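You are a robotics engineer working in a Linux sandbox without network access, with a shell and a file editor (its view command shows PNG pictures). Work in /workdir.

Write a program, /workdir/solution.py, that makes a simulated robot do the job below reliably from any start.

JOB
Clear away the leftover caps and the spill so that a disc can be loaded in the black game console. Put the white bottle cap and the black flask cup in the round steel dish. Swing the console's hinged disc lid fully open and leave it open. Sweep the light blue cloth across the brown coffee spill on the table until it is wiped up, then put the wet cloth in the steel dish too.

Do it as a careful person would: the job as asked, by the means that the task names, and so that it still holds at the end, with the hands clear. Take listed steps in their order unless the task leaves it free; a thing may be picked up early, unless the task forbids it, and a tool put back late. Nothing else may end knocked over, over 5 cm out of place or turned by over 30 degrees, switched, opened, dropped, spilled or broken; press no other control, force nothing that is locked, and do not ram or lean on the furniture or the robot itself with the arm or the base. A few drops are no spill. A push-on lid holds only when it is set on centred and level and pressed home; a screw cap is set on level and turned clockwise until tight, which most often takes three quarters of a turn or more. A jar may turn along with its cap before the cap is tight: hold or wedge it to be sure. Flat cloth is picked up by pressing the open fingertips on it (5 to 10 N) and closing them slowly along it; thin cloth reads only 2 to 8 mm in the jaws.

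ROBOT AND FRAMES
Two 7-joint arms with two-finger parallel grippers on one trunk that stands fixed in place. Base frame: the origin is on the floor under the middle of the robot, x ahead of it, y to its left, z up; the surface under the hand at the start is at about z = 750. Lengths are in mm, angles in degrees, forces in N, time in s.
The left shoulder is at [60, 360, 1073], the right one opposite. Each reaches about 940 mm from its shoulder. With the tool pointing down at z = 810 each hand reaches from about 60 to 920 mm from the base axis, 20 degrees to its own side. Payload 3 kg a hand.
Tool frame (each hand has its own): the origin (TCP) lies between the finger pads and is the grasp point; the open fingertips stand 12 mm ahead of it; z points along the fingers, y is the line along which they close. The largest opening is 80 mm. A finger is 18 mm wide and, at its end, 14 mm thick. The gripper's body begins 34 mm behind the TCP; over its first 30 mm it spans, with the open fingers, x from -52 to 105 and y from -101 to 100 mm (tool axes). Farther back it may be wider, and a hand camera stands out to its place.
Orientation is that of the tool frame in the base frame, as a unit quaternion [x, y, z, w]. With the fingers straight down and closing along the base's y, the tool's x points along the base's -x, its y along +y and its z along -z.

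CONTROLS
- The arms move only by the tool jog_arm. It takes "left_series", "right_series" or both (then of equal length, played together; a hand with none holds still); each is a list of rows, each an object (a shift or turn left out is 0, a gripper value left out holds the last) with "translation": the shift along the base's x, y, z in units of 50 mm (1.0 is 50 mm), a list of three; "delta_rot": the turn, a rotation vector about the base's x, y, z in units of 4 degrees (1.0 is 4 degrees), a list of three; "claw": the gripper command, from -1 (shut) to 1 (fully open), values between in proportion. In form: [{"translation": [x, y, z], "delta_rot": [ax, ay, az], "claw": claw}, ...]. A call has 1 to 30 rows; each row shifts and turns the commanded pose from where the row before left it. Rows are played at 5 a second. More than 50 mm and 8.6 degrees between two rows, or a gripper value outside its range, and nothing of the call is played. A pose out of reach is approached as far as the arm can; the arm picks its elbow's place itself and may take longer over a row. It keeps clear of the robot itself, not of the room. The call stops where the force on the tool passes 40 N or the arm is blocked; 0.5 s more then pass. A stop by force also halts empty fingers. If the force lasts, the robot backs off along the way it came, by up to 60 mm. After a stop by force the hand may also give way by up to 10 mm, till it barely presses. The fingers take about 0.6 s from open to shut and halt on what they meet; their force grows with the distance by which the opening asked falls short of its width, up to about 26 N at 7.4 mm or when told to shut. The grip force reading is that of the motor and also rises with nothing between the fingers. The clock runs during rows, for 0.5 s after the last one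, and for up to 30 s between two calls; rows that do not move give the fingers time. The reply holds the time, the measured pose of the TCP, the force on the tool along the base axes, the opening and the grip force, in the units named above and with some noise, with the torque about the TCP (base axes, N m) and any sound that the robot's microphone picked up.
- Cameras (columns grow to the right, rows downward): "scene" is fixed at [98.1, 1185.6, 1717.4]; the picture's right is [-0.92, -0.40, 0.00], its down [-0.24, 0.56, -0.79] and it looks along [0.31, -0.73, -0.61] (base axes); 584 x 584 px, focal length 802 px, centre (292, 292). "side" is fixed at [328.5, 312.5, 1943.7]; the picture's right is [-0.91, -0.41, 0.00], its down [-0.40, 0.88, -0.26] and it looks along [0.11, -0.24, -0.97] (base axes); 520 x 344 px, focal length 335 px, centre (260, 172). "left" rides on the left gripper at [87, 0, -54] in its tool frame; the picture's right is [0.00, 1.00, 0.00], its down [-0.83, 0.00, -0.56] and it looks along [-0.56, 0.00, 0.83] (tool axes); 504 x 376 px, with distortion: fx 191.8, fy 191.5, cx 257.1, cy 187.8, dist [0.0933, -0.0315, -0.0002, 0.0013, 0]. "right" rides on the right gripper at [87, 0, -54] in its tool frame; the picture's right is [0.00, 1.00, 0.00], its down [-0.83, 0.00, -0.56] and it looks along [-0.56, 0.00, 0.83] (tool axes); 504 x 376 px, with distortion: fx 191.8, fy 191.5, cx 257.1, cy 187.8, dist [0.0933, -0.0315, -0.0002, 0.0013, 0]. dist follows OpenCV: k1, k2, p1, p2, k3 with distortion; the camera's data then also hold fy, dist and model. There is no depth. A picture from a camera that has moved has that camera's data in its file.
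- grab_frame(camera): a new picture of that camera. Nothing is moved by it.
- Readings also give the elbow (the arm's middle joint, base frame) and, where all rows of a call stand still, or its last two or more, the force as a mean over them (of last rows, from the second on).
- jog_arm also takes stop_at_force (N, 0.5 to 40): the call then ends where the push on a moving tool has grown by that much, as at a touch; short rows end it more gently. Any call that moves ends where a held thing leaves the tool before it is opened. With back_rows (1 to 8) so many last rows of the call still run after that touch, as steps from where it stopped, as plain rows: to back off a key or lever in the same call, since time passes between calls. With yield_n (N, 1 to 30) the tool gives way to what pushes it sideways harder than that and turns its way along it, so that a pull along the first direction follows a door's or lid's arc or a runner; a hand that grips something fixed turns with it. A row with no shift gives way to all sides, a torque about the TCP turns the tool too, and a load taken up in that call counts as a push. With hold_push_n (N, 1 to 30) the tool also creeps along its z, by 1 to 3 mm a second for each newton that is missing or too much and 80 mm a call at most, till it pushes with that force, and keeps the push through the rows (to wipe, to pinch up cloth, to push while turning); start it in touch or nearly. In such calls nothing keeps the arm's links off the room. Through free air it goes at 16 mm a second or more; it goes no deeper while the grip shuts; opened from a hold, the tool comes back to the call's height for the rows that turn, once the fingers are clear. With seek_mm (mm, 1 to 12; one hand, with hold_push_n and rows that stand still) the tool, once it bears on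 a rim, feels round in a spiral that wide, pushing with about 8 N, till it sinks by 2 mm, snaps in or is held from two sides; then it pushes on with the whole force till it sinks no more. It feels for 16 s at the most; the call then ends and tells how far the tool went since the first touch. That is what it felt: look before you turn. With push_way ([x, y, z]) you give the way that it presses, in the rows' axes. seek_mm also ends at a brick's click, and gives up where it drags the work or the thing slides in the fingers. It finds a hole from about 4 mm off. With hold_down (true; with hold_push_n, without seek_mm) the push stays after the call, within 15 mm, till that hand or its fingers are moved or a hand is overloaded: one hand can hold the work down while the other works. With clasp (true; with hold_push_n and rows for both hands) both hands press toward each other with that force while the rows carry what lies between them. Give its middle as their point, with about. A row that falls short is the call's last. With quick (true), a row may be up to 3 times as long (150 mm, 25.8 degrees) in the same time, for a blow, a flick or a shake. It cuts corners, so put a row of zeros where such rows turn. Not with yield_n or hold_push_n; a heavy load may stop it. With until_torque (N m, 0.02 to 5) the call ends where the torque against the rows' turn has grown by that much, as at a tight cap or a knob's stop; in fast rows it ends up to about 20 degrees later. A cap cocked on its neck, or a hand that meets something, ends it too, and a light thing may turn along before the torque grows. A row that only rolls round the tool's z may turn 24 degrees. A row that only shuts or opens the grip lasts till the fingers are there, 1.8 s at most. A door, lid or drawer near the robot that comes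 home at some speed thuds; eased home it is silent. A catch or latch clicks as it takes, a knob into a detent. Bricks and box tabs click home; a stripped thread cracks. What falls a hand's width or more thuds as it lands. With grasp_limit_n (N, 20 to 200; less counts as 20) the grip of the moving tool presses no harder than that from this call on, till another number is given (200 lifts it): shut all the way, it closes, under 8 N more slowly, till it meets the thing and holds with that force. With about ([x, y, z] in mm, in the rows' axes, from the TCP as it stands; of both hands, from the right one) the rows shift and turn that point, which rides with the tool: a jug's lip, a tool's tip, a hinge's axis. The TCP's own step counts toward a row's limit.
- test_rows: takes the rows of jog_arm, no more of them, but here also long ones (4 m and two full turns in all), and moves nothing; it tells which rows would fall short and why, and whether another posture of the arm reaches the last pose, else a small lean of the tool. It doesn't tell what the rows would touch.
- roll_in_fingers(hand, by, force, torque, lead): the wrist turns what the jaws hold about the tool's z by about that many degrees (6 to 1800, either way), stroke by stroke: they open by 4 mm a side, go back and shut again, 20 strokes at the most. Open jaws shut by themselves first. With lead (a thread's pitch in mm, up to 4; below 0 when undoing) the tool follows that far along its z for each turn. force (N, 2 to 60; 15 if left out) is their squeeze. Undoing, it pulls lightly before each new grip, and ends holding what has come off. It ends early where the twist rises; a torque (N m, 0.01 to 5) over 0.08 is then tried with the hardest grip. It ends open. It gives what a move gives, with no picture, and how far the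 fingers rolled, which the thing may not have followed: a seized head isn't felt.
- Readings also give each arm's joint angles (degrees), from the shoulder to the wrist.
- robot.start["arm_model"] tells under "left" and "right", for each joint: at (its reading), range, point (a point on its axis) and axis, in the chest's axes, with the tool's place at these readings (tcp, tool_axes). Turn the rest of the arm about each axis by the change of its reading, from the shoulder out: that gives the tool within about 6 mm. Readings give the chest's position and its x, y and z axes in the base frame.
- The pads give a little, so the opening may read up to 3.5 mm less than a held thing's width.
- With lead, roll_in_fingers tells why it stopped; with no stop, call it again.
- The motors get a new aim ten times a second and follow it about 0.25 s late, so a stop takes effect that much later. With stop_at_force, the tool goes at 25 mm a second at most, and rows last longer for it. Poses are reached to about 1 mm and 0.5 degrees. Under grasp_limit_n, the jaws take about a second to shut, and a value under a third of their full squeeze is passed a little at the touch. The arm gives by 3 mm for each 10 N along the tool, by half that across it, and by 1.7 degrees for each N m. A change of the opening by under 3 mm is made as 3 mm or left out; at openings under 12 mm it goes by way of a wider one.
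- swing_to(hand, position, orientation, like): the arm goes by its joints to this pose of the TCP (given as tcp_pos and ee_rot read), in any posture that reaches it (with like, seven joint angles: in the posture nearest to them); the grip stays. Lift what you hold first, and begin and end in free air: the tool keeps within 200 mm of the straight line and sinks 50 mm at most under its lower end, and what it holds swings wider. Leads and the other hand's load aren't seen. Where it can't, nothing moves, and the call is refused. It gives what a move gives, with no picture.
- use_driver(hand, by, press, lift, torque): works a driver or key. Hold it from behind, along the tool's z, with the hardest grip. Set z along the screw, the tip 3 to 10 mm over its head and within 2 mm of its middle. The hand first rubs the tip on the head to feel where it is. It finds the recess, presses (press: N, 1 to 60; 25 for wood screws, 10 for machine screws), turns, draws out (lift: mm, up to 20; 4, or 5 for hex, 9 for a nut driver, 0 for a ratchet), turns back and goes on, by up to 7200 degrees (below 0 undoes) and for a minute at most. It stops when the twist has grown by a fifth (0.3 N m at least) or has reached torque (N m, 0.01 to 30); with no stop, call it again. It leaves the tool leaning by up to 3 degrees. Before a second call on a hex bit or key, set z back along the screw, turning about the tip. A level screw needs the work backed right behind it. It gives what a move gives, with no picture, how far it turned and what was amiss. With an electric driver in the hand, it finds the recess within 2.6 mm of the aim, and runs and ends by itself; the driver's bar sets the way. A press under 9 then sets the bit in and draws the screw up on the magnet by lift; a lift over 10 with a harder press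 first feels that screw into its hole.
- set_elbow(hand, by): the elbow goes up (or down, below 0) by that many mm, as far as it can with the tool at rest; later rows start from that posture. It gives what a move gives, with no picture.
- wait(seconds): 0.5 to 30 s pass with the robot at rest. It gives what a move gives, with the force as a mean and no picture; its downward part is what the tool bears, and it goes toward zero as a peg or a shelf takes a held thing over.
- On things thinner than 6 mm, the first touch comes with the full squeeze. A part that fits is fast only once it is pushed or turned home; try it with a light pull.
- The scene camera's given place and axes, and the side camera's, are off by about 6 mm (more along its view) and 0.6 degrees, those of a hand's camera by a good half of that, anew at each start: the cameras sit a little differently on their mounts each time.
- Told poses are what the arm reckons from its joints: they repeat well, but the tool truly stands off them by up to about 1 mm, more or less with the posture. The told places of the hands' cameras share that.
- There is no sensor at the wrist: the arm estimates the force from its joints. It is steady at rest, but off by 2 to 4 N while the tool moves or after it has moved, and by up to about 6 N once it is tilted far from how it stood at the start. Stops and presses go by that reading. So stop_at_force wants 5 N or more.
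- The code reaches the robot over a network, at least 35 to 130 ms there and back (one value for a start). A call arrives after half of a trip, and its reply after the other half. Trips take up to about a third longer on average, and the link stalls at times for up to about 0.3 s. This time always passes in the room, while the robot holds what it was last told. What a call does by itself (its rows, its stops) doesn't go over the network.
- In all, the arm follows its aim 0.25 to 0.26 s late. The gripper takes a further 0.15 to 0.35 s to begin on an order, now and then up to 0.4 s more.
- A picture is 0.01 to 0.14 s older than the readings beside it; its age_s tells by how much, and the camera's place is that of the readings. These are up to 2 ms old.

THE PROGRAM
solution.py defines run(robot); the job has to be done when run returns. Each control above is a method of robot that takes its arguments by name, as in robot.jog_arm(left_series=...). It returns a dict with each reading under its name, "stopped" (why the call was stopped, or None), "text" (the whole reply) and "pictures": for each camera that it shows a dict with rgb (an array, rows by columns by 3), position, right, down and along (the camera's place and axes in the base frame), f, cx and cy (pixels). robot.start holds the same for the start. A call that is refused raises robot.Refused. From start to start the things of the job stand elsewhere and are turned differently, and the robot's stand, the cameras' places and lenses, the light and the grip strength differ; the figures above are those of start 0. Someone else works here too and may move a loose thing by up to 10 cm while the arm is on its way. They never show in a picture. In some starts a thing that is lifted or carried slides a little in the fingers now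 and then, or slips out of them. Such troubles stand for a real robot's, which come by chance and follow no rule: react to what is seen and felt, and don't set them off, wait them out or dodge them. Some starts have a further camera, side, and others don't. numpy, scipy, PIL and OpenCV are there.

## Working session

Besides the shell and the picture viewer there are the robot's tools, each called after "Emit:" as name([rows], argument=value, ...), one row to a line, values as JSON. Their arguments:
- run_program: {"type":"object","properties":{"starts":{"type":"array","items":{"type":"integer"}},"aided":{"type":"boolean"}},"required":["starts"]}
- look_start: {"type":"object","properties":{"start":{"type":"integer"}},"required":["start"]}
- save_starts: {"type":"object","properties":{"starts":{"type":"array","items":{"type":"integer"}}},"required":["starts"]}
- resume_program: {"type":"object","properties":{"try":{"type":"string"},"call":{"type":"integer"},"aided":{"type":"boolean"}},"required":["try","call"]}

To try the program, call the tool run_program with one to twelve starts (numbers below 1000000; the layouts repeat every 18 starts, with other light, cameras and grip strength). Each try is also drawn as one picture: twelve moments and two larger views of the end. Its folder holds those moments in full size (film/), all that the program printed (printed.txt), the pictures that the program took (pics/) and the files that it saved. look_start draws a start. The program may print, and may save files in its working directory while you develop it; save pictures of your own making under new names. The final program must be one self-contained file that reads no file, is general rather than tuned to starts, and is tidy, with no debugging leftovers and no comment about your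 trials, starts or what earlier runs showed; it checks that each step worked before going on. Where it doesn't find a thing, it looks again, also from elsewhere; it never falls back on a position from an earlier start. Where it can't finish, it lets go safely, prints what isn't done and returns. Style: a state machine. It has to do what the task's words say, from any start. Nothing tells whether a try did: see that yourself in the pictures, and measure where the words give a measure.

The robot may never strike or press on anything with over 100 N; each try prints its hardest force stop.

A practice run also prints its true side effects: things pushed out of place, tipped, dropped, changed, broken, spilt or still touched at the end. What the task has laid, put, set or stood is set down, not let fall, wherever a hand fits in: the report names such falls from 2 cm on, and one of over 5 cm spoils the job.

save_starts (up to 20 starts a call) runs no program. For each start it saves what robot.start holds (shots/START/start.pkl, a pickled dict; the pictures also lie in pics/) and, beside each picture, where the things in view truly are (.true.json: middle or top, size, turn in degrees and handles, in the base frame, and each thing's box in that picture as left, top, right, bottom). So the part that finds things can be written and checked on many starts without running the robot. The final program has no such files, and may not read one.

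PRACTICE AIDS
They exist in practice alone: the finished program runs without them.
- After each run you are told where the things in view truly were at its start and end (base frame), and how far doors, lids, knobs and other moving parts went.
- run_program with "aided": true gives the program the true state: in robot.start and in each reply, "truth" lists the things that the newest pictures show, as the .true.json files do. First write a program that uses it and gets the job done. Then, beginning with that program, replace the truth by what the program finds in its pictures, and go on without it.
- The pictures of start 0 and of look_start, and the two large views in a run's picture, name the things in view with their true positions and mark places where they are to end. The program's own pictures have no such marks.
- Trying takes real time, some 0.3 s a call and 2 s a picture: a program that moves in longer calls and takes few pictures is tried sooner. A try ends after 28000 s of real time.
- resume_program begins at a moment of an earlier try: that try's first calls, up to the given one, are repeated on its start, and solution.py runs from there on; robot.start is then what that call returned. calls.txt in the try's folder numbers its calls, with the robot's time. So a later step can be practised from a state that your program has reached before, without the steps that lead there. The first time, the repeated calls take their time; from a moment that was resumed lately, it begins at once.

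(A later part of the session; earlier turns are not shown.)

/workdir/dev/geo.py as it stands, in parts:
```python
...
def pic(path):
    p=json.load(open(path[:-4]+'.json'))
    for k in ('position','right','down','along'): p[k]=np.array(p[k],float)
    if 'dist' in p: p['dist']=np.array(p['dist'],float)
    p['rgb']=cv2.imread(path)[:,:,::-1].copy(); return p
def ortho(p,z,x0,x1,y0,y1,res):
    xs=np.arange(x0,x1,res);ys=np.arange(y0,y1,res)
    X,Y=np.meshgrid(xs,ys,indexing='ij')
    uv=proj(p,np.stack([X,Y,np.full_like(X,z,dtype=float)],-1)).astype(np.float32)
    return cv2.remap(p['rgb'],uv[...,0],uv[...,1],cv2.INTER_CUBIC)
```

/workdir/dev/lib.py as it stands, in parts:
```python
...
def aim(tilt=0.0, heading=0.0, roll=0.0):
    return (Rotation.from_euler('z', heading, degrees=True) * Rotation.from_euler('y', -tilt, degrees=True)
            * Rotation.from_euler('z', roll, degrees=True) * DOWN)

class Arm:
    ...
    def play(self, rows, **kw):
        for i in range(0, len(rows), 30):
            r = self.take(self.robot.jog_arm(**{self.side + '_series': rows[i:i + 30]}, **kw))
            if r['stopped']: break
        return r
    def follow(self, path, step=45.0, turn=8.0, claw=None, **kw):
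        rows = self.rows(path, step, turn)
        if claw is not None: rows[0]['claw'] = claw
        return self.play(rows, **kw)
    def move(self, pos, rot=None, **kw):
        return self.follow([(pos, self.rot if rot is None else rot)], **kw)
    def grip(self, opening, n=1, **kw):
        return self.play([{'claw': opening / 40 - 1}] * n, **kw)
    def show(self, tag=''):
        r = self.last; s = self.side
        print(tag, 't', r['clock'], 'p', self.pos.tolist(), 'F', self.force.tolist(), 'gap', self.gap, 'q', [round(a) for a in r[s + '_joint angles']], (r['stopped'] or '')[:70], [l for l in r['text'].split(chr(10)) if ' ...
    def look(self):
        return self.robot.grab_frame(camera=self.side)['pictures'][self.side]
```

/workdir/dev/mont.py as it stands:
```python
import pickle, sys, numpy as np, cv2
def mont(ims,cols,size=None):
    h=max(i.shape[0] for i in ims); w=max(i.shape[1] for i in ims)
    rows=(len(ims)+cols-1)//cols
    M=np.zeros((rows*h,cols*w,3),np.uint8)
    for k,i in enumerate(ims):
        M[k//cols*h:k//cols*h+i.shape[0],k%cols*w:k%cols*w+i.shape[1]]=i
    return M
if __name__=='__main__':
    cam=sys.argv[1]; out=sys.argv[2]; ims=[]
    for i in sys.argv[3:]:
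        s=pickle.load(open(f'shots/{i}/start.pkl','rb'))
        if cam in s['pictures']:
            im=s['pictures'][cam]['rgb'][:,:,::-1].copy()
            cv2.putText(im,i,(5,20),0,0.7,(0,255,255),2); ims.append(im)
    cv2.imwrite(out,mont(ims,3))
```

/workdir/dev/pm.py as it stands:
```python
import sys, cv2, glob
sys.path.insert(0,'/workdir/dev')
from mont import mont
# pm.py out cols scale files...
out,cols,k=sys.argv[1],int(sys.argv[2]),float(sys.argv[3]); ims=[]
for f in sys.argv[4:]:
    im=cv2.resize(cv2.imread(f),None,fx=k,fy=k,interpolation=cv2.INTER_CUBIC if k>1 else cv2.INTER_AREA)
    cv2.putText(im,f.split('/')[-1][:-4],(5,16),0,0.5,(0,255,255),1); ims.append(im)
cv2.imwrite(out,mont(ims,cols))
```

Emit:
resume_program(try="runs/006_start10", call=79, aided=true)

```text
start 10: the program ran to its end; ended at 138 s after 23 calls; force stops 0; side effects: none; picture: runs/007_start10/film.png
truly, at the start (base frame, mm): bottle cap middle [800.0, 120.0, 819.0], turned -90.0 degrees; steel parts dish middle [390.0, -88.0, 771.0], turned 173.0 degrees; flask cup middle [870.0, 170.0, 844.0], turned -90.0 degrees; disc lid middle [846.0, 153.0, 809.0], turned to -0.0 degrees (shut 0.0, open 100.0); microfibre cloth middle [400.0, 378.0, 753.0], its own corners [[304.0, 461.0, 754.0], [316.0, 283.0, 753.0], [495.0, 295.0, 755.0], [484.0, 474.0, 753.0]], 100% lying open; alcohol bottle middle [730.0, -191.0, 846.0], turned 140.0 degrees; hook pick middle [595.0, -105.0, 758.0], turned 1.0 degrees; cotton bud middle [570.0, -58.0, 752.0], turned 17.0 degrees; torch button middle [545.0, 70.0, 770.0], slid to -0.0 (shut 0.0, open 2.0); console power plug middle [707.0, 2.0, 779.0], turned -90.0 degrees; wooden toothpick middle [565.0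, -152.0, 751.0], turned 13.0 degrees; console video plug middle [615.0, 197.0, 755.0], turned -140.0 degrees; pocket torch middle [545.0, 85.0, 760.0], turned -90.0 degrees; console power button middle [772.0, 16.0, 807.0], slid to -0.0 (shut 0.0, open 2.0); small glass dish middle [625.0, -195.0, 767.0], turned -90.0 degrees; console power cord middle [742.0, -54.0, 763.0]
truly, at the end (base frame, mm): bottle cap middle [410.0, -116.0, 773.0], turned -155.0 degrees; steel parts dish middle [390.0, -88.0, 771.0], turned 173.0 degrees; flask cup middle [375.0, -68.0, 797.0], turned -135.0 degrees; disc lid middle [940.0, 153.0, 890.0], turned to 100.0 degrees (shut 0.0, open 100.0); microfibre cloth middle [413.0, -108.0, 801.0], its own corners [[404.0, -12.0, 794.0], [328.0, -85.0, 777.0], [391.0, -178.0, 772.0], [456.0, -81.0, 754.0]], 48% lying open; hook pick middle [595.0, -105.0, 758.0], turned 1.0 degrees; wooden toothpick middle [565.0, -152.0, 751.0], turned 13.0 degrees; cotton bud middle [570.0, -58.0, 752.0], turned 17.0 degrees; torch button middle [545.0, 70.0, 770.0], slid to -0.0 (shut 0.0, open 2.0); small glass dish middle [625.0, -195.0, 767.0], turned -90.0 degrees; pocket torch middle [545.0, 85.0, 760.0], turned -90.0 degrees; alcohol bottle middle [730.0, -191.0, 846.0], turned 140.0 degrees; console power plug middle [707.0, 3.0, 779.0], turned -90.0 degrees; console power cord middle [742.0, -54.0, 763.0]; console power button middle [772.0, 16.0, 807.0], slid to -0.0 (shut 0.0, open 2.0); console video plug middle [615.0, 197.0, 755.0], turned -140.0 degrees
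truly, parts that move: disc lid turns from 0 (shut) to 100 (open) degrees: -0 at the start, -0 to 100 on the way, 100 at the end; torch button slides from 0 (shut) to 2 (open) mm: -0 at the start, -0 to -0 on the way, -0 at the end; console power button slides from 0 (shut) to 2 (open) mm: -0 at the start, -0 to -0 on the way, -0 at the end; power strip switch turns from -12 (shut) to 12 (open) degrees: 12 at the start, 12 to 12 on the way, 12 at the end; monitor screen turns from -3 (shut) to 12 (open) degrees: -0 at the start, -0 to -0 on the way, -0 at the end; right thumb stick turns from 0 (shut) to 20 (open) degrees: 0 at the start, 0 to 0 on the way, 0 at the end; left thumb stick turns from 0 (shut) to 20 (open) degrees: 0 at the start, 0 to 0 on the way, 0 at the end; right stick dome turns from 0 (shut) to 20 (open) degrees: -0 at the start, -0 to -0 on the way, -0 at the end
obs t 108.9 p [379.6, -200.1, 1049.2] F [0.1, -0.2, 0.0] gap 80.1 q [22, -28, 6, 148, -2, 67, -31]  []
a t 112.4 p [439.7, 280.1, 766.0] F [-1.5, 1.5, 6.1] gap 7.8 q [15, 19, -2, 156, 5, 6, 8]  []
[([438.0, 280.0, 757.0], [[347.0, 334.0, 753.0], [373.0, 203.0, 753.0], [512.0, 200.0, 755.0], [507.0, 360.0, 753.0]], 788.0, 0.68)]
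b t 115.9 p [449.7, 175.2, 765.9] F [0.3, 2.9, 4.2] gap 7.8 q [30, 22, -3, 148, 5, 10, 22]  []
[([448.0, 180.0, 758.0], [[358.0, 231.0, 753.0], [380.0, 100.0, 753.0], [536.0, 132.0, 753.0], [521.0, 251.0, 755.0]], 793.0, 0.62)]
c t 119.9 p [440.4, 298.8, 766.2] F [-0.6, 0.6, 5.5] gap 7.8 q [13, 18, -2, 156, 4, 6, 6]  []
[([439.0, 295.0, 758.0], [[345.0, 348.0, 753.0], [387.0, 213.0, 753.0], [506.0, 215.0, 755.0], [518.0, 368.0, 753.0]], 785.0, 0.68)]
up t 122.5 p [440.1, 300.5, 927.7] F [0.5, 0.5, -0.3] gap 7.8 q [15, -14, -6, 158, -3, 36, 11]  []
[([441.0, 303.0, 893.0], [[396.0, 349.0, 852.0], [393.0, 247.0, 849.0], [499.0, 255.0, 845.0], [496.0, 349.0, 850.0]], 932.0, 0.33)]
obs t 124.3 p [380.2, -379.8, 1000.1] F [-1.0, 1.2, 2.7] gap 80.1 q [13, -38, -18, 164, -14, 54, -73]  []
[([410.0, -111.0, 905.0], [[416.0, -44.0, 866.0], [338.0, -102.0, 858.0], [408.0, -192.0, 864.0], [478.0, -122.0, 861.0]], 943.0, 0.33)]
[([409.0, -112.0, 829.0], [[418.0, -41.0, 789.0], [348.0, -101.0, 794.0], [401.0, -191.0, 788.0], [476.0, -106.0, 786.0]], 863.0, 0.41)]
low t 133.8 p [407.9, -112.4, 809.9] F [0.4, -2.5, 1.6] gap 7.6 q [40, 31, 13, 118, -12, 32, 8]  []
[([413.0, -111.0, 801.0], [[413.0, -19.0, 806.0], [336.0, -84.0, 774.0], [393.0, -184.0, 778.0], [473.0, -88.0, 761.0]], 843.0, 0.43)]
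[([412.0, -112.0, 799.0], [[417.0, -22.0, 810.0], [335.0, -88.0, 770.0], [392.0, -181.0, 775.0], [459.0, -85.0, 755.0]], 842.0, 0.43)]
[([413.0, -108.0, 801.0], [[404.0, -12.0, 794.0], [328.0, -85.0, 777.0], [391.0, -178.0, 772.0], [456.0, -81.0, 754.0]], 841.0, 0.48)]
```

```bash
cd /workdir; python3 dev/pm.py view/a.png 4 0.9 $(ls runs/007_start10/pics/*.png | tail -12)
```

```text
(no output)
```

View /workdir/view/a.png

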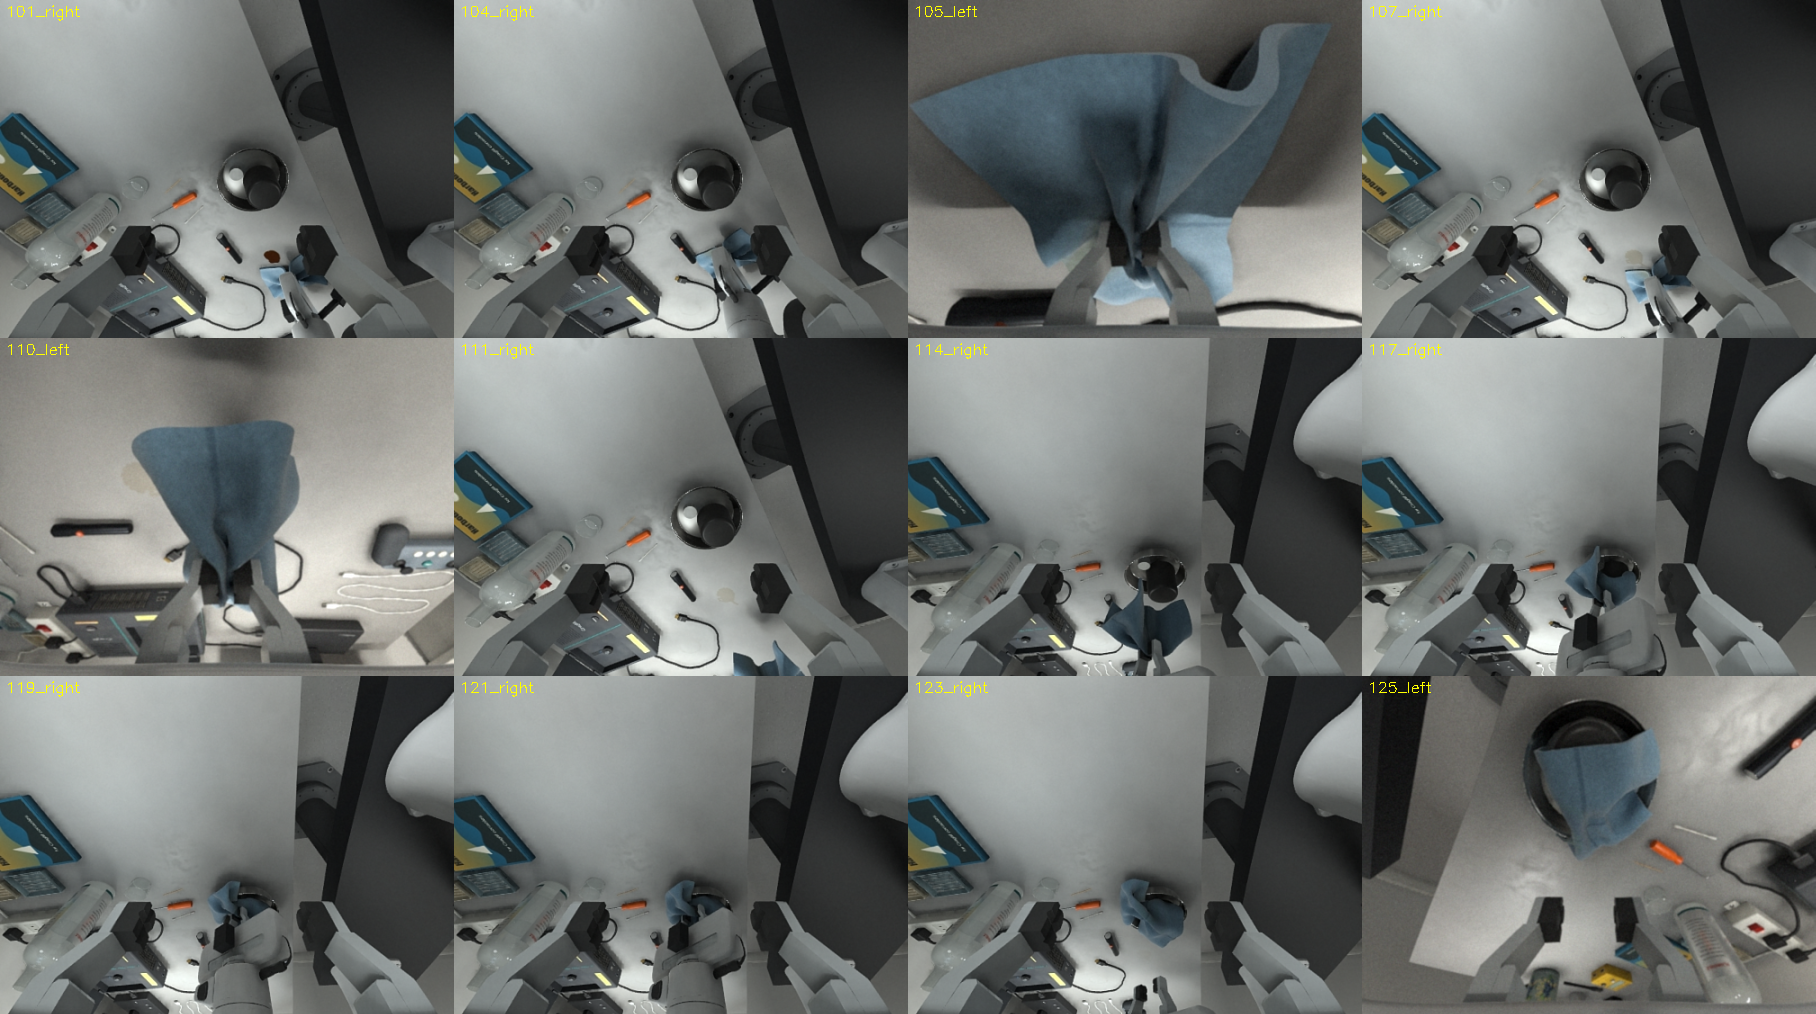

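```bash
cd /workdir; cat > dev/e6.py <<'E'
def run(robot):
    L, R = Arm(robot, 'left'), Arm(robot, 'right')
    R.move([470, 60, 960], aim(0, 90)); R.show('obs'); R.look()
    R.move([420, -150, 1000], aim(0, 90))
    z = L.pos[2]
    L.move([440, 300, z], step=12, hold_push_n=6)
    for k in range(4):
        L.follow([([445, 178, z], L.rot), ([445, 300, z], L.rot)] if k < 2 else [([452, 178, z], L.rot), ([452, 150, z], L.rot), ([440, 150, z], L.rot), ([440, 200, z], L.rot), ([460, 200, z], L.rot), ([460, 160, z], L.rot), ([445, 300, z], L.rot)], step=12, hold_push_n=6); L.show('w')
        L.move([445, 400, z], step=20, hold_push_n=6)
        R.move([470, 120, 900], aim(0, 90)); R.look()
        R.move([420, -150, 1000], aim(0, 90))
        L.move([445, 300, z], step=20, hold_push_n=6)
E
cat dev/lib.py dev/e6.py > solution.py
```

```text
(no output)
```

Emit:
resume_program(try="runs/006_start10", call=79)

```text
start 10: the program ran to its end; ended at 173 s after 30 calls; force stops 0; side effects: cloth is still touched; picture: runs/008_start10/film.png
truly, at the start (base frame, mm): bottle cap middle [800.0, 120.0, 819.0], turned -90.0 degrees; steel parts dish middle [390.0, -88.0, 771.0], turned 173.0 degrees; flask cup middle [870.0, 170.0, 844.0], turned -90.0 degrees; disc lid middle [846.0, 153.0, 809.0], turned to -0.0 degrees (shut 0.0, open 100.0); microfibre cloth middle [400.0, 378.0, 753.0], its own corners [[304.0, 461.0, 754.0], [316.0, 283.0, 753.0], [495.0, 295.0, 755.0], [484.0, 474.0, 753.0]], 100% lying open; alcohol bottle middle [730.0, -191.0, 846.0], turned 140.0 degrees; hook pick middle [595.0, -105.0, 758.0], turned 1.0 degrees; cotton bud middle [570.0, -58.0, 752.0], turned 17.0 degrees; torch button middle [545.0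, 70.0, 770.0], slid to -0.0 (shut 0.0, open 2.0); console power plug middle [707.0, 2.0, 779.0], turned -90.0 degrees; wooden toothpick middle [565.0, -152.0, 751.0], turned 13.0 degrees; console video plug middle [615.0, 197.0, 755.0], turned -140.0 degrees; pocket torch middle [545.0, 85.0, 760.0], turned -90.0 degrees; console power button middle [772.0, 16.0, 807.0], slid to -0.0 (shut 0.0, open 2.0); small glass dish middle [625.0, -195.0, 767.0], turned -90.0 degrees; console power cord middle [742.0, -54.0, 763.0]
truly, at the end (base frame, mm): bottle cap middle [413.0, -117.0, 773.0], turned -156.0 degrees; steel parts dish middle [390.0, -88.0, 771.0], turned 173.0 degrees; flask cup middle [378.0, -71.0, 797.0], turned -134.0 degrees; disc lid middle [940.0, 153.0, 890.0], turned to 100.0 degrees (shut 0.0, open 100.0); microfibre cloth middle [444.0, 306.0, 759.0], its own corners [[353.0, 358.0, 753.0], [378.0, 224.0, 753.0], [536.0, 258.0, 755.0], [522.0, 368.0, 757.0]], 62% lying open; console video plug middle [615.0, 197.0, 755.0], turned -140.0 degrees; pocket torch middle [545.0, 85.0, 760.0], turned -90.0 degrees; video lead middle [712.0, 352.0, 754.0]; hook pick middle [595.0, -105.0, 758.0], turned 1.0 degrees; wooden toothpick middle [565.0, -152.0, 751.0], turned 13.0 degrees; cotton bud middle [570.0, -58.0, 752.0], turned 17.0 degrees; small glass dish middle [625.0, -195.0, 767.0], turned -90.0 degrees; right thumb stick middle [607.0, 591.0, 791.0], turned to 0.0 degrees (shut 0.0, open 20.0); small usb plug middle [676.0, 548.0, 754.0], turned 175.0 degrees; alcohol bottle middle [730.0, -191.0, 846.0], turned 140.0 degrees; game controller middle [580.0, 635.0, 764.0], turned -90.0 degrees
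truly, parts that move: disc lid turns from 0 (shut) to 100 (open) degrees: -0 at the start, -0 to 100 on the way, 100 at the end; torch button slides from 0 (shut) to 2 (open) mm: -0 at the start, -0 to -0 on the way, -0 at the end; console power button slides from 0 (shut) to 2 (open) mm: -0 at the start, -0 to -0 on the way, -0 at the end; right thumb stick turns from 0 (shut) to 20 (open) degrees: 0 at the start, 0 to 0 on the way, 0 at the end; left thumb stick turns from 0 (shut) to 20 (open) degrees: 0 at the start, 0 to 0 on the way, 0 at the end; right stick dome turns from 0 (shut) to 20 (open) degrees: -0 at the start, -0 to -0 on the way, -0 at the end; left stick dome turns from 0 (shut) to 20 (open) degrees: -0 at the start, -0 to -0 on the way, -0 at the end
obs t 108.3 p [470.5, 60.4, 960.1] F [-0.5, 0.1, 0.2] gap 80.1 q [38, 14, 7, 117, -2, 49, -43]  []
w t 117.2 p [446.3, 298.9, 765.9] F [-1.5, -2.7, 6.7] gap 7.8 q [12, 19, -2, 155, 4, 6, 6]  []
w t 130.9 p [445.3, 298.5, 766.0] F [2.1, -4.1, 4.2] gap 7.8 q [12, 19, -2, 155, 4, 6, 6]  []
w t 147.9 p [445.5, 297.6, 765.8] F [-1.9, -2.4, 7.8] gap 7.8 q [12, 19, -2, 155, 3, 6, 7]  []
w t 164.7 p [446.5, 298.9, 766.0] F [0.8, -1.3, 5.8] gap 7.8 q [12, 19, -2, 155, 3, 6, 7]  []
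```

```bash
cd /workdir; python3 - <<'E'
import sys,glob; sys.path.insert(0,'dev')
from geo import *
from mont import mont
ims=[]
for f in sorted(glob.glob('runs/008_start10/pics/*_right.png'))[-5:]:
    p=pic(f); im=ortho(p,750,400,520,120,240,1/3)[:,:,::-1].copy(); ims.append(im)
    print(f,p['position'],im[160:180,160:180].mean((0,1)).round(),im[160:180,40:60].mean((0,1)).round())
cv2.imwrite('view/a.png',mont(ims,5))
E
```

```text
runs/008_start10/pics/101_right.png [ 471.1  -27.3 1013.8] [ 7. 33. 68.] [162. 166. 162.]
runs/008_start10/pics/108_right.png [471.   33.5 954.7] [149. 161. 161.] [159. 161. 158.]
runs/008_start10/pics/116_right.png [469.9  34.  953.8] [178. 185. 183.] [172. 176. 172.]
runs/008_start10/pics/125_right.png [470.2  33.5 953.5] [160. 166. 164.] [154. 158. 154.]
runs/008_start10/pics/134_right.png [471.1  33.3 954.4] [168. 171. 168.] [156. 159. 155.]
```

View /workdir/view/a.png

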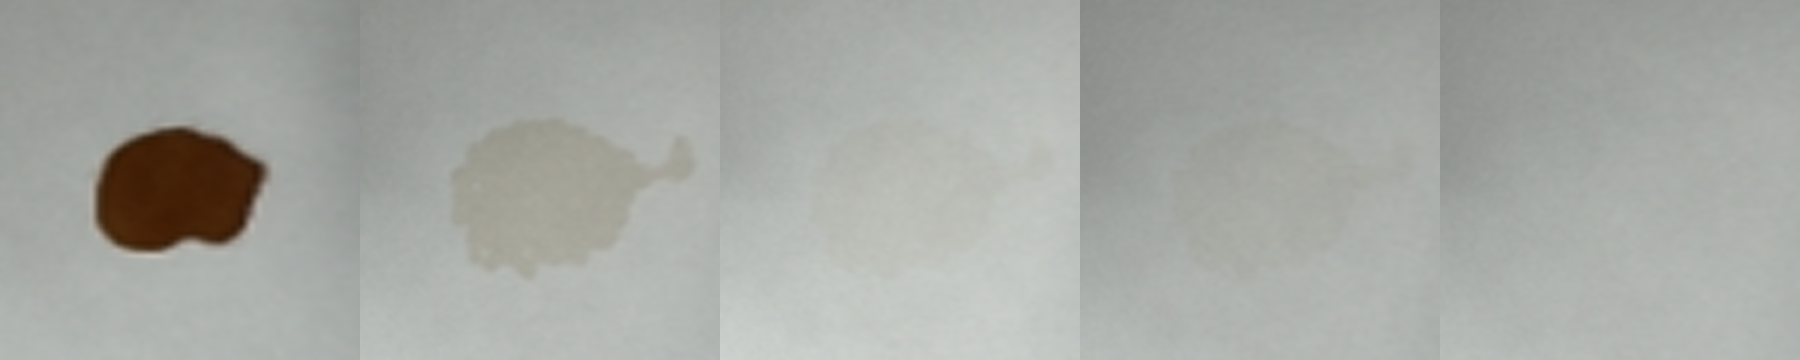

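```bash
cd /workdir; cat > dev/e7.py <<'E'
def unit(h): return np.array([math.cos(math.radians(h)), math.sin(math.radians(h)), 0])
def run(robot):
    L, R = Arm(robot, 'left'), Arm(robot, 'right')
    T = {t['name']: t for t in robot.start['truth']}
    R.move([380, -400, 1100], aim(0, 60)); R.show('park')
    cup = np.array(T['flask cup']['centre']); cap = np.array(T['bottle cap']['centre']); dish = np.array(T['steel parts dish']['centre'])
    rot = aim(10, 15); z = rot.apply([0, 0, 1])
    g = np.array([cap[0], cap[1], 826.0])
    L.move(g - 90 * z, rot, claw=0.3)
    L.move(g, rot, step=20); L.grip(0); L.show('shut')
    L.move(g - 90 * z, rot, step=20)
    h = math.degrees(math.atan2(dish[1] - 360, dish[0] - 60)); u = unit(h)
    p = dish + 43 * unit(h + 60)
    L.move([p[0], p[1], 900], aim(0, h + 60), step=35); L.move([p[0], p[1], 792], step=25)
    L.move([p[0], p[1], 770], step=4, stop_at_force=6); L.show('set')
    L.grip(40); L.move([p[0], p[1], 900], step=25)
    rot = aim(10, -5); f = unit(-5)
    g = np.array([cup[0], cup[1], 857.0])
    L.move(g - 55 * f + [0, 0, 50], rot, claw=1)
    L.move(g - 55 * f, rot, step=20); L.move(g, rot, step=10); L.show('in')
    L.grip(0); L.show('shut')
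    L.move(g + [-20, 0, 60], rot, step=15)
    p = dish - 26 * u
    L.move([p[0], p[1], 900], aim(10, h), step=30); L.move([p[0], p[1], 820], step=20)
    L.move([p[0], p[1], 790], step=4, stop_at_force=6); L.show('set')
    L.grip(80); L.move([p[0], p[1], 950], aim(-25, h), step=25); L.look()
    L.move([400, 400, 950], aim(0))
E
cat dev/lib.py dev/e7.py > solution.py
```

```text
(no output)
```

Emit:
run_program(starts=[0], aided=true)

```text
start 0: the program ran to its end; ended at 44 s after 22 calls; force stops 0; side effects: none; picture: runs/009_start0/film.png
truly, at the start (base frame, mm): bottle cap middle [750.0, 220.0, 819.0], turned -90.0 degrees; steel parts dish middle [298.0, -114.0, 771.0], turned -105.0 degrees; flask cup middle [820.0, 270.0, 844.0], turned -90.0 degrees; disc lid middle [796.0, 253.0, 809.0], turned to -0.0 degrees (shut 0.0, open 100.0); microfibre cloth middle [350.0, 478.0, 753.0], its own corners [[254.0, 561.0, 754.0], [266.0, 383.0, 753.0], [445.0, 395.0, 755.0], [434.0, 574.0, 753.0]], 100% lying open; console power button middle [722.0, 116.0, 807.0], slid to -0.0 (shut 0.0, open 2.0); console power plug middle [657.0, 102.0, 779.0], turned -90.0 degrees; hook pick middle [545.0, -5.0, 758.0], turned 1.0 degrees; cotton bud middle [520.0, 42.0, 752.0], turned 17.0 degrees; small glass dish middle [575.0, -95.0, 767.0], turned -90.0 degrees; console power cord middle [692.0, 46.0, 763.0]; alcohol bottle middle [571.0, -226.0, 846.0], turned -30.0 degrees; wooden toothpick middle [515.0, -52.0, 751.0], turned 13.0 degrees; torch button middle [495.0, 170.0, 770.0], slid to -0.0 (shut 0.0, open 2.0); power strip switch middle [772.0, -25.0, 783.0], turned to 12.0 degrees (shut -12.0, open 12.0); pocket torch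 middle [495.0, 185.0, 760.0], turned -90.0 degrees
truly, at the end (base frame, mm): bottle cap middle [338.0, -116.0, 773.0], turned -108.0 degrees; steel parts dish middle [298.0, -113.0, 771.0], turned -105.0 degrees; flask cup middle [286.0, -92.0, 797.0], turned -148.0 degrees; disc lid middle [796.0, 253.0, 809.0], turned to -0.0 degrees (shut 0.0, open 100.0); microfibre cloth middle [350.0, 478.0, 753.0], its own corners [[254.0, 561.0, 754.0], [266.0, 383.0, 753.0], [445.0, 395.0, 755.0], [434.0, 574.0, 753.0]], 100% lying open; console video plug middle [565.0, 297.0, 755.0], turned -140.0 degrees; pocket torch middle [495.0, 185.0, 760.0], turned -90.0 degrees; torch button middle [495.0, 170.0, 770.0], slid to -0.0 (shut 0.0, open 2.0); video lead middle [662.0, 451.0, 754.0]; right thumb stick middle [557.0, 691.0, 791.0], turned to 0.0 degrees (shut 0.0, open 20.0); right stick dome middle [557.0, 691.0, 778.0], turned to -0.0 degrees (shut 0.0, open 20.0); alcohol bottle middle [571.0, -226.0, 846.0], turned -30.0 degrees; number four button middle [532.0, 706.0, 779.0], slid to -0.0 (shut 0.0, open 2.0); small usb plug middle [626.0, 648.0, 754.0], turned 175.0 degrees; flowered mug middle [559.0, -570.0, 802.0], turned -132.0 degrees; game controller middle [530.0, 735.0, 764.0], turned -90.0 degrees
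truly, parts that move: disc lid turns from 0 (shut) to 100 (open) degrees: -0 at the start, -0 to -0 on the way, -0 at the end; console power button slides from 0 (shut) to 2 (open) mm: -0 at the start, -0 to -0 on the way, -0 at the end; torch button slides from 0 (shut) to 2 (open) mm: -0 at the start, -0 to -0 on the way, -0 at the end; power strip switch turns from -12 (shut) to 12 (open) degrees: 12 at the start, 12 to 12 on the way, 12 at the end; blue case lid turns from 0 (shut) to 178 (open) degrees: -0 at the start, -0 to -0 on the way, -0 at the end; monitor power button slides from 0 (shut) to 2 (open) mm: -0 at the start, -0 to -0 on the way, -0 at the end; right thumb stick turns from 0 (shut) to 20 (open) degrees: 0 at the start, 0 to 0 on the way, 0 at the end; right stick dome turns from 0 (shut) to 20 (open) degrees: -0 at the start, -0 to -0 on the way, -0 at the end
park t 2.9 p [378.3, -399.5, 1100.0] F [0.0, 0.0, 0.2] gap 80.0 q [21, -47, -23, 152, -18, 73, -51]  []
shut t 9.1 p [750.4, 220.3, 826.6] F [-0.6, -0.3, 1.1] gap 28.7 q [7, 42, 5, 97, -15, 32, 38]  []
set t 17.2 p [340.3, -116.9, 781.8] F [0.4, 0.6, 1.4] gap 28.7 q [39, 32, 18, 124, -22, 26, 71] stopped in row 5 (left hand): the force on the tool changed by as much []
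in t 26.4 p [819.7, 270.6, 856.1] F [-1.1, -1.1, -0.3] gap 79.5 q [0, 49, 8, 80, -9, 41, 7]  []
shut t 28.1 p [819.7, 270.6, 856.5] F [-0.9, -1.3, -0.6] gap 73.4 q [0, 49, 8, 80, -9, 41, 7]  []
set t 37.5 p [286.3, -91.4, 809.4] F [0.5, -1.2, 2.2] gap 73.4 q [37, 23, 20, 140, -37, 10, 28] stopped in row 5 (left hand): the force on the tool changed by as much []
```

```bash
cd /workdir; cat > dev/clo.py <<'E'
def unit(h): return np.array([math.cos(math.radians(h)), math.sin(math.radians(h)), 0])
def things(robot, cam='right'):
    return {t['name']: t for t in robot.grab_frame(camera=cam)['truth']}
def score(robot, tag, D, h, cam='right'):
    T = things(robot, cam); t = T.get('microfibre cloth')
    if not t: print(tag, 'unseen'); return
    if 'steel parts dish' in T: D = np.array(T['steel parts dish']['centre'])
    def f(p):
        d = np.array(p) - D; return (round(d @ unit(h)), round(d @ unit(h + 90)), round(p[2]))
    print(tag, 'mid', f(t['centre']), 'top', t['top_z'], 'corners r/z', [(round(math.hypot(*f(c)[:2])), f(c)[2]) for c in t['own_corners']], 'open', t['lies_open'], 'cup', f(T['flask cup']['centre']) if 'flask cup' in T else None, 'dish', D[:2].tolist())
def pinch(L, xy, heading):
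    L.move([xy[0], xy[1], 850], aim(0, heading), claw=1); L.move([xy[0], xy[1], 775])
    L.move([xy[0], xy[1], 755], step=2, stop_at_force=5)
    L.play([{}] * 4, hold_push_n=7)
    L.play([{'claw': c} for c in np.linspace(0.9, -1, 16)] + [{}] * 3, hold_push_n=7); L.show('pinch')
E
cat > dev/e8.py <<'E'
def run(robot):
    L, R = Arm(robot, 'left'), Arm(robot, 'right')
    D = np.array([298, -113, 0.]); h = -63.3; u = unit(h); v = unit(h + 90); Z = np.array([0, 0, 1.])
    R.move([430, -370, 1000], aim(-5, 115))
    pinch(L, (350, 478), 0); z = L.pos[2]
    L.follow([([395, 400, z], L.rot), ([395, 270, z], L.rot), ([395, 380, z], L.rot)], step=15, hold_push_n=5)
    L.move([430, 380, 940], step=25)
    def up(hh=h): L.move(L.pos * [1, 1, 0] + 950 * Z, step=25); L.move(D + 950 * Z, aim(0, hh), step=25)
    def down(p, z=795): L.move(p + z * Z, step=5, stop_at_force=8); print('   z', L.pos[2])
    up(); score(robot, 'hang', D, h)
    L.move(D + 30 * u + 870 * Z); down(D + 30 * u); score(robot, 'plain30', D, h)
    up(); L.move(D + 0 * u + 870 * Z); L.move(D + 850 * Z, step=8); L.move(D + 30 * u + 835 * Z, step=8); down(D + 30 * u); score(robot, 'slide', D, h)
    up(); L.move(D - 40 * u + 870 * Z); L.move(D - 40 * u + 852 * Z, step=8); L.move(D + 35 * u + 845 * Z, step=8); down(D + 35 * u); score(robot, 'slide-40', D, h)
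    up(); L.move(D + 900 * Z); L.follow([(D + 10 * u + 45 * unit(h + a) + (875 - a / 30) * Z, L.rot) for a in range(0, 721, 20)], step=16); down(D + 33 * u); score(robot, 'circle', D, h)
    up(h + 150); L.move(D + 25 * u + 852 * Z, step=12); L.follow([(D + 25 * u + 848 * Z, aim(0, h + a)) for a in range(150, -1, -10)]); down(D + 30 * u); score(robot, 'twist', D, h)
    up(h + 90); L.move(D + 25 * u + 870 * Z, step=12); down(D + 25 * u, 830); score(robot, 'across', D, h)
    up(); L.move(D + 90 * u + 880 * Z); L.move(D + 90 * u + 845 * Z, step=10); L.move(D + 30 * u + 825 * Z, step=8); down(D + 30 * u); score(robot, 'fromfar', D, h)
    L.grip(25); L.move(L.pos + 130 * Z, step=15); score(robot, 'released', D, h, 'left')
    L.move([420, 270, 900], aim(-20, 0)); L.look()
E
cat dev/lib.py dev/clo.py dev/e8.py > solution.py
```

```text
(no output)
```

Emit:
resume_program(try="runs/009_start0", call=22, aided=true)

```text
start 0: the program ran to its end; ended at 148 s after 59 calls; force stops 0; side effects: none; picture: runs/010_start0/film.png
truly, at the start (base frame, mm): bottle cap middle [750.0, 220.0, 819.0], turned -90.0 degrees; steel parts dish middle [298.0, -114.0, 771.0], turned -105.0 degrees; flask cup middle [820.0, 270.0, 844.0], turned -90.0 degrees; disc lid middle [796.0, 253.0, 809.0], turned to -0.0 degrees (shut 0.0, open 100.0); microfibre cloth middle [350.0, 478.0, 753.0], its own corners [[254.0, 561.0, 754.0], [266.0, 383.0, 753.0], [445.0, 395.0, 755.0], [434.0, 574.0, 753.0]], 100% lying open; console power button middle [722.0, 116.0, 807.0], slid to -0.0 (shut 0.0, open 2.0); console power plug middle [657.0, 102.0, 779.0], turned -90.0 degrees; hook pick middle [545.0, -5.0, 758.0], turned 1.0 degrees; cotton bud middle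 [520.0, 42.0, 752.0], turned 17.0 degrees; small glass dish middle [575.0, -95.0, 767.0], turned -90.0 degrees; console power cord middle [692.0, 46.0, 763.0]; alcohol bottle middle [571.0, -226.0, 846.0], turned -30.0 degrees; wooden toothpick middle [515.0, -52.0, 751.0], turned 13.0 degrees; torch button middle [495.0, 170.0, 770.0], slid to -0.0 (shut 0.0, open 2.0); power strip switch middle [772.0, -25.0, 783.0], turned to 12.0 degrees (shut -12.0, open 12.0); pocket torch middle [495.0, 185.0, 760.0], turned -90.0 degrees
truly, at the end (base frame, mm): bottle cap middle [301.0, -68.0, 774.0], turned -111.0 degrees; steel parts dish middle [290.0, -114.0, 771.0], turned -102.0 degrees; flask cup middle [267.0, -106.0, 797.0], turned -109.0 degrees; disc lid middle [796.0, 253.0, 809.0], turned to -0.0 degrees (shut 0.0, open 100.0); microfibre cloth middle [307.0, -148.0, 803.0], its own corners [[289.0, -73.0, 829.0], [227.0, -136.0, 824.0], [335.0, -219.0, 774.0], [324.0, -201.0, 783.0]], 35% lying open; torch button middle [495.0, 170.0, 770.0], slid to -0.0 (shut 0.0, open 2.0); pocket torch middle [495.0, 185.0, 760.0], turned -90.0 degrees; console video plug middle [565.0, 297.0, 755.0], turned -140.0 degrees; alcohol bottle middle [571.0, -226.0, 846.0], turned -30.0 degrees; cotton bud middle [520.0, 42.0, 752.0], turned 17.0 degrees; flowered mug middle [559.0, -570.0, 802.0], turned -132.0 degrees; console power plug middle [657.0, 102.0, 779.0], turned -90.0 degrees; hook pick middle [545.0, -5.0, 758.0], turned 1.0 degrees; video lead middle [662.0, 451.0, 754.0]; console power button middle [722.0, 116.0, 807.0], slid to -0.0 (shut 0.0, open 2.0); tester switch middle [720.0, -407.0, 780.0], slid to 0.0 (shut 0.0, open 12.0)
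truly, parts that move: disc lid turns from 0 (shut) to 100 (open) degrees: -0 at the start, -0 to -0 on the way, -0 at the end; console power button slides from 0 (shut) to 2 (open) mm: -0 at the start, -0 to -0 on the way, -0 at the end; torch button slides from 0 (shut) to 2 (open) mm: -0 at the start, -0 to -0 on the way, -0 at the end; power strip switch turns from -12 (shut) to 12 (open) degrees: 12 at the start, 12 to 12 on the way, 12 at the end; blue case lid turns from 0 (shut) to 178 (open) degrees: -0 at the start, -0 to -0 on the way, -0 at the end; monitor power button slides from 0 (shut) to 2 (open) mm: -0 at the start, -0 to -0 on the way, -0 at the end; right thumb stick turns from 0 (shut) to 20 (open) degrees: 0 at the start, 0 to 0 on the way, 0 at the end; right stick dome turns from 0 (shut) to 20 (open) degrees: -0 at the start, -0 to -0 on the way, -0 at the end
pinch t 56.5 p [350.6, 478.6, 765.7] F [-1.7, -0.9, 6.8] gap 11.6 q [-20, 14, 0, 168, 8, -1, -28]  []
hang mid (0, 4, 913) top 952.0 corners r/z [(71, 875), (70, 866), (86, 880), (64, 866)] open 0.35 cup (-24, -1, 797) dish [298.0, -113.0]
   z 795.9
plain30 mid (31, 1, 793) top 843.0 corners r/z [(63, 795), (65, 789), (98, 775), (88, 773)] open 0.4 cup (-25, -4, 797) dish [298.0, -113.0]
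   z 844.5
slide mid (29, 4, 815) top 855.0 corners r/z [(62, 783), (59, 788), (57, 779), (60, 784)] open 0.34 cup (-25, 0, 797) dish [297.0, -113.0]
   z 853.7
slide-40 mid (43, -4, 832) top 861.0 corners r/z [(35, 785), (59, 796), (86, 789), (61, 790)] open 0.34 cup (21, -12, 797) dish [298.0, -112.0]
   z 852.7
circle mid (49, 10, 831) top 862.0 corners r/z [(36, 811), (49, 778), (100, 774), (59, 795)] open 0.31 cup (27, 9, 800) dish [295.0, -116.0]
   z 851.0
twist mid (24, 7, 827) top 854.0 corners r/z [(19, 777), (47, 779), (65, 786), (49, 798)] open 0.27 cup (23, 8, 797) dish [295.0, -116.0]
   z 851.4
across mid (22, 6, 830) top 855.0 corners r/z [(22, 801), (62, 787), (69, 815), (17, 791)] open 0.28 cup (23, 8, 797) dish [295.0, -116.0]
   z 798.2
fromfar mid (36, 2, 801) top 845.0 corners r/z [(37, 838), (67, 819), (112, 801), (91, 802)] open 0.27 cup (-19, -16, 799) dish [290.0, -114.0]
released mid (38, 0, 803) top 844.0 corners r/z [(41, 829), (67, 824), (114, 774), (93, 783)] open 0.35 cup (-17, -17, 797) dish [290.0, -114.0]
```

```bash
cd /workdir; grep -n "" runs/010_start0/calls.txt | sed -n 22,34p | tr '\n' ';'; cat > dev/e9.py <<'E'
def run(robot):
    L, R = Arm(robot, 'left'), Arm(robot, 'right')
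    D = np.array([298, -113, 0.]); h = -63.3; u = unit(h); v = unit(h + 90); Z = np.array([0, 0, 1.])
    def up(t, hh=h): L.move(L.pos * [1, 1, 0] + 930 * Z, step=20); L.move(D + 30 * u + 930 * Z, aim(t, hh), step=25)
    def go(a, z, t=None): L.move(D + a * u + z * Z, None if t is None else aim(t, h), step=6, stop_at_force=8); print('   at', round((L.pos - D) @ u), L.pos[2])
    up(-25); score(robot, 'hang', D, h)
    go(25, 850); score(robot, 't25 mid', D, h); go(33, 790); score(robot, 't25', D, h)
    up(-45); score(robot, 'hang', D, h)
    go(30, 850); score(robot, 't45 mid', D, h); go(35, 820, -35); go(33, 788, -25); score(robot, 't45', D, h)
    up(-45)
    go(15, 860); score(robot, 't45b mid', D, h); go(38, 830, -35); go(35, 788, -20); score(robot, 't45b', D, h)
    L.grip(25); L.move(L.pos + 130 * Z, step=15); L.move(D + 950 * Z, aim(-25, h)); score(robot, 'released', D, h, 'left'); R.look()
E
cat dev/lib.py dev/clo.py dev/e9.py > solution.py; python3 dev/pm.py view/a.png 4 0.9 $(ls runs/010_start0/pics/*.png | tail -10)
```

```text
22:22 43.6 s jog_arm;23:23 45.6 s jog_arm;24:24 47.0 s jog_arm;25:25 48.2 s jog_arm;26:26 50.3 s jog_arm;27:27 51.7 s jog_arm;28:28 56.5 s jog_arm;29:29 61.8 s jog_arm;30:30 64.0 s jog_arm;31:31 64.7 s jog_arm;32:32 69.5 s jog_arm;33:33 69.5 s grab_frame;34:34 70.5 s jog_arm;
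```

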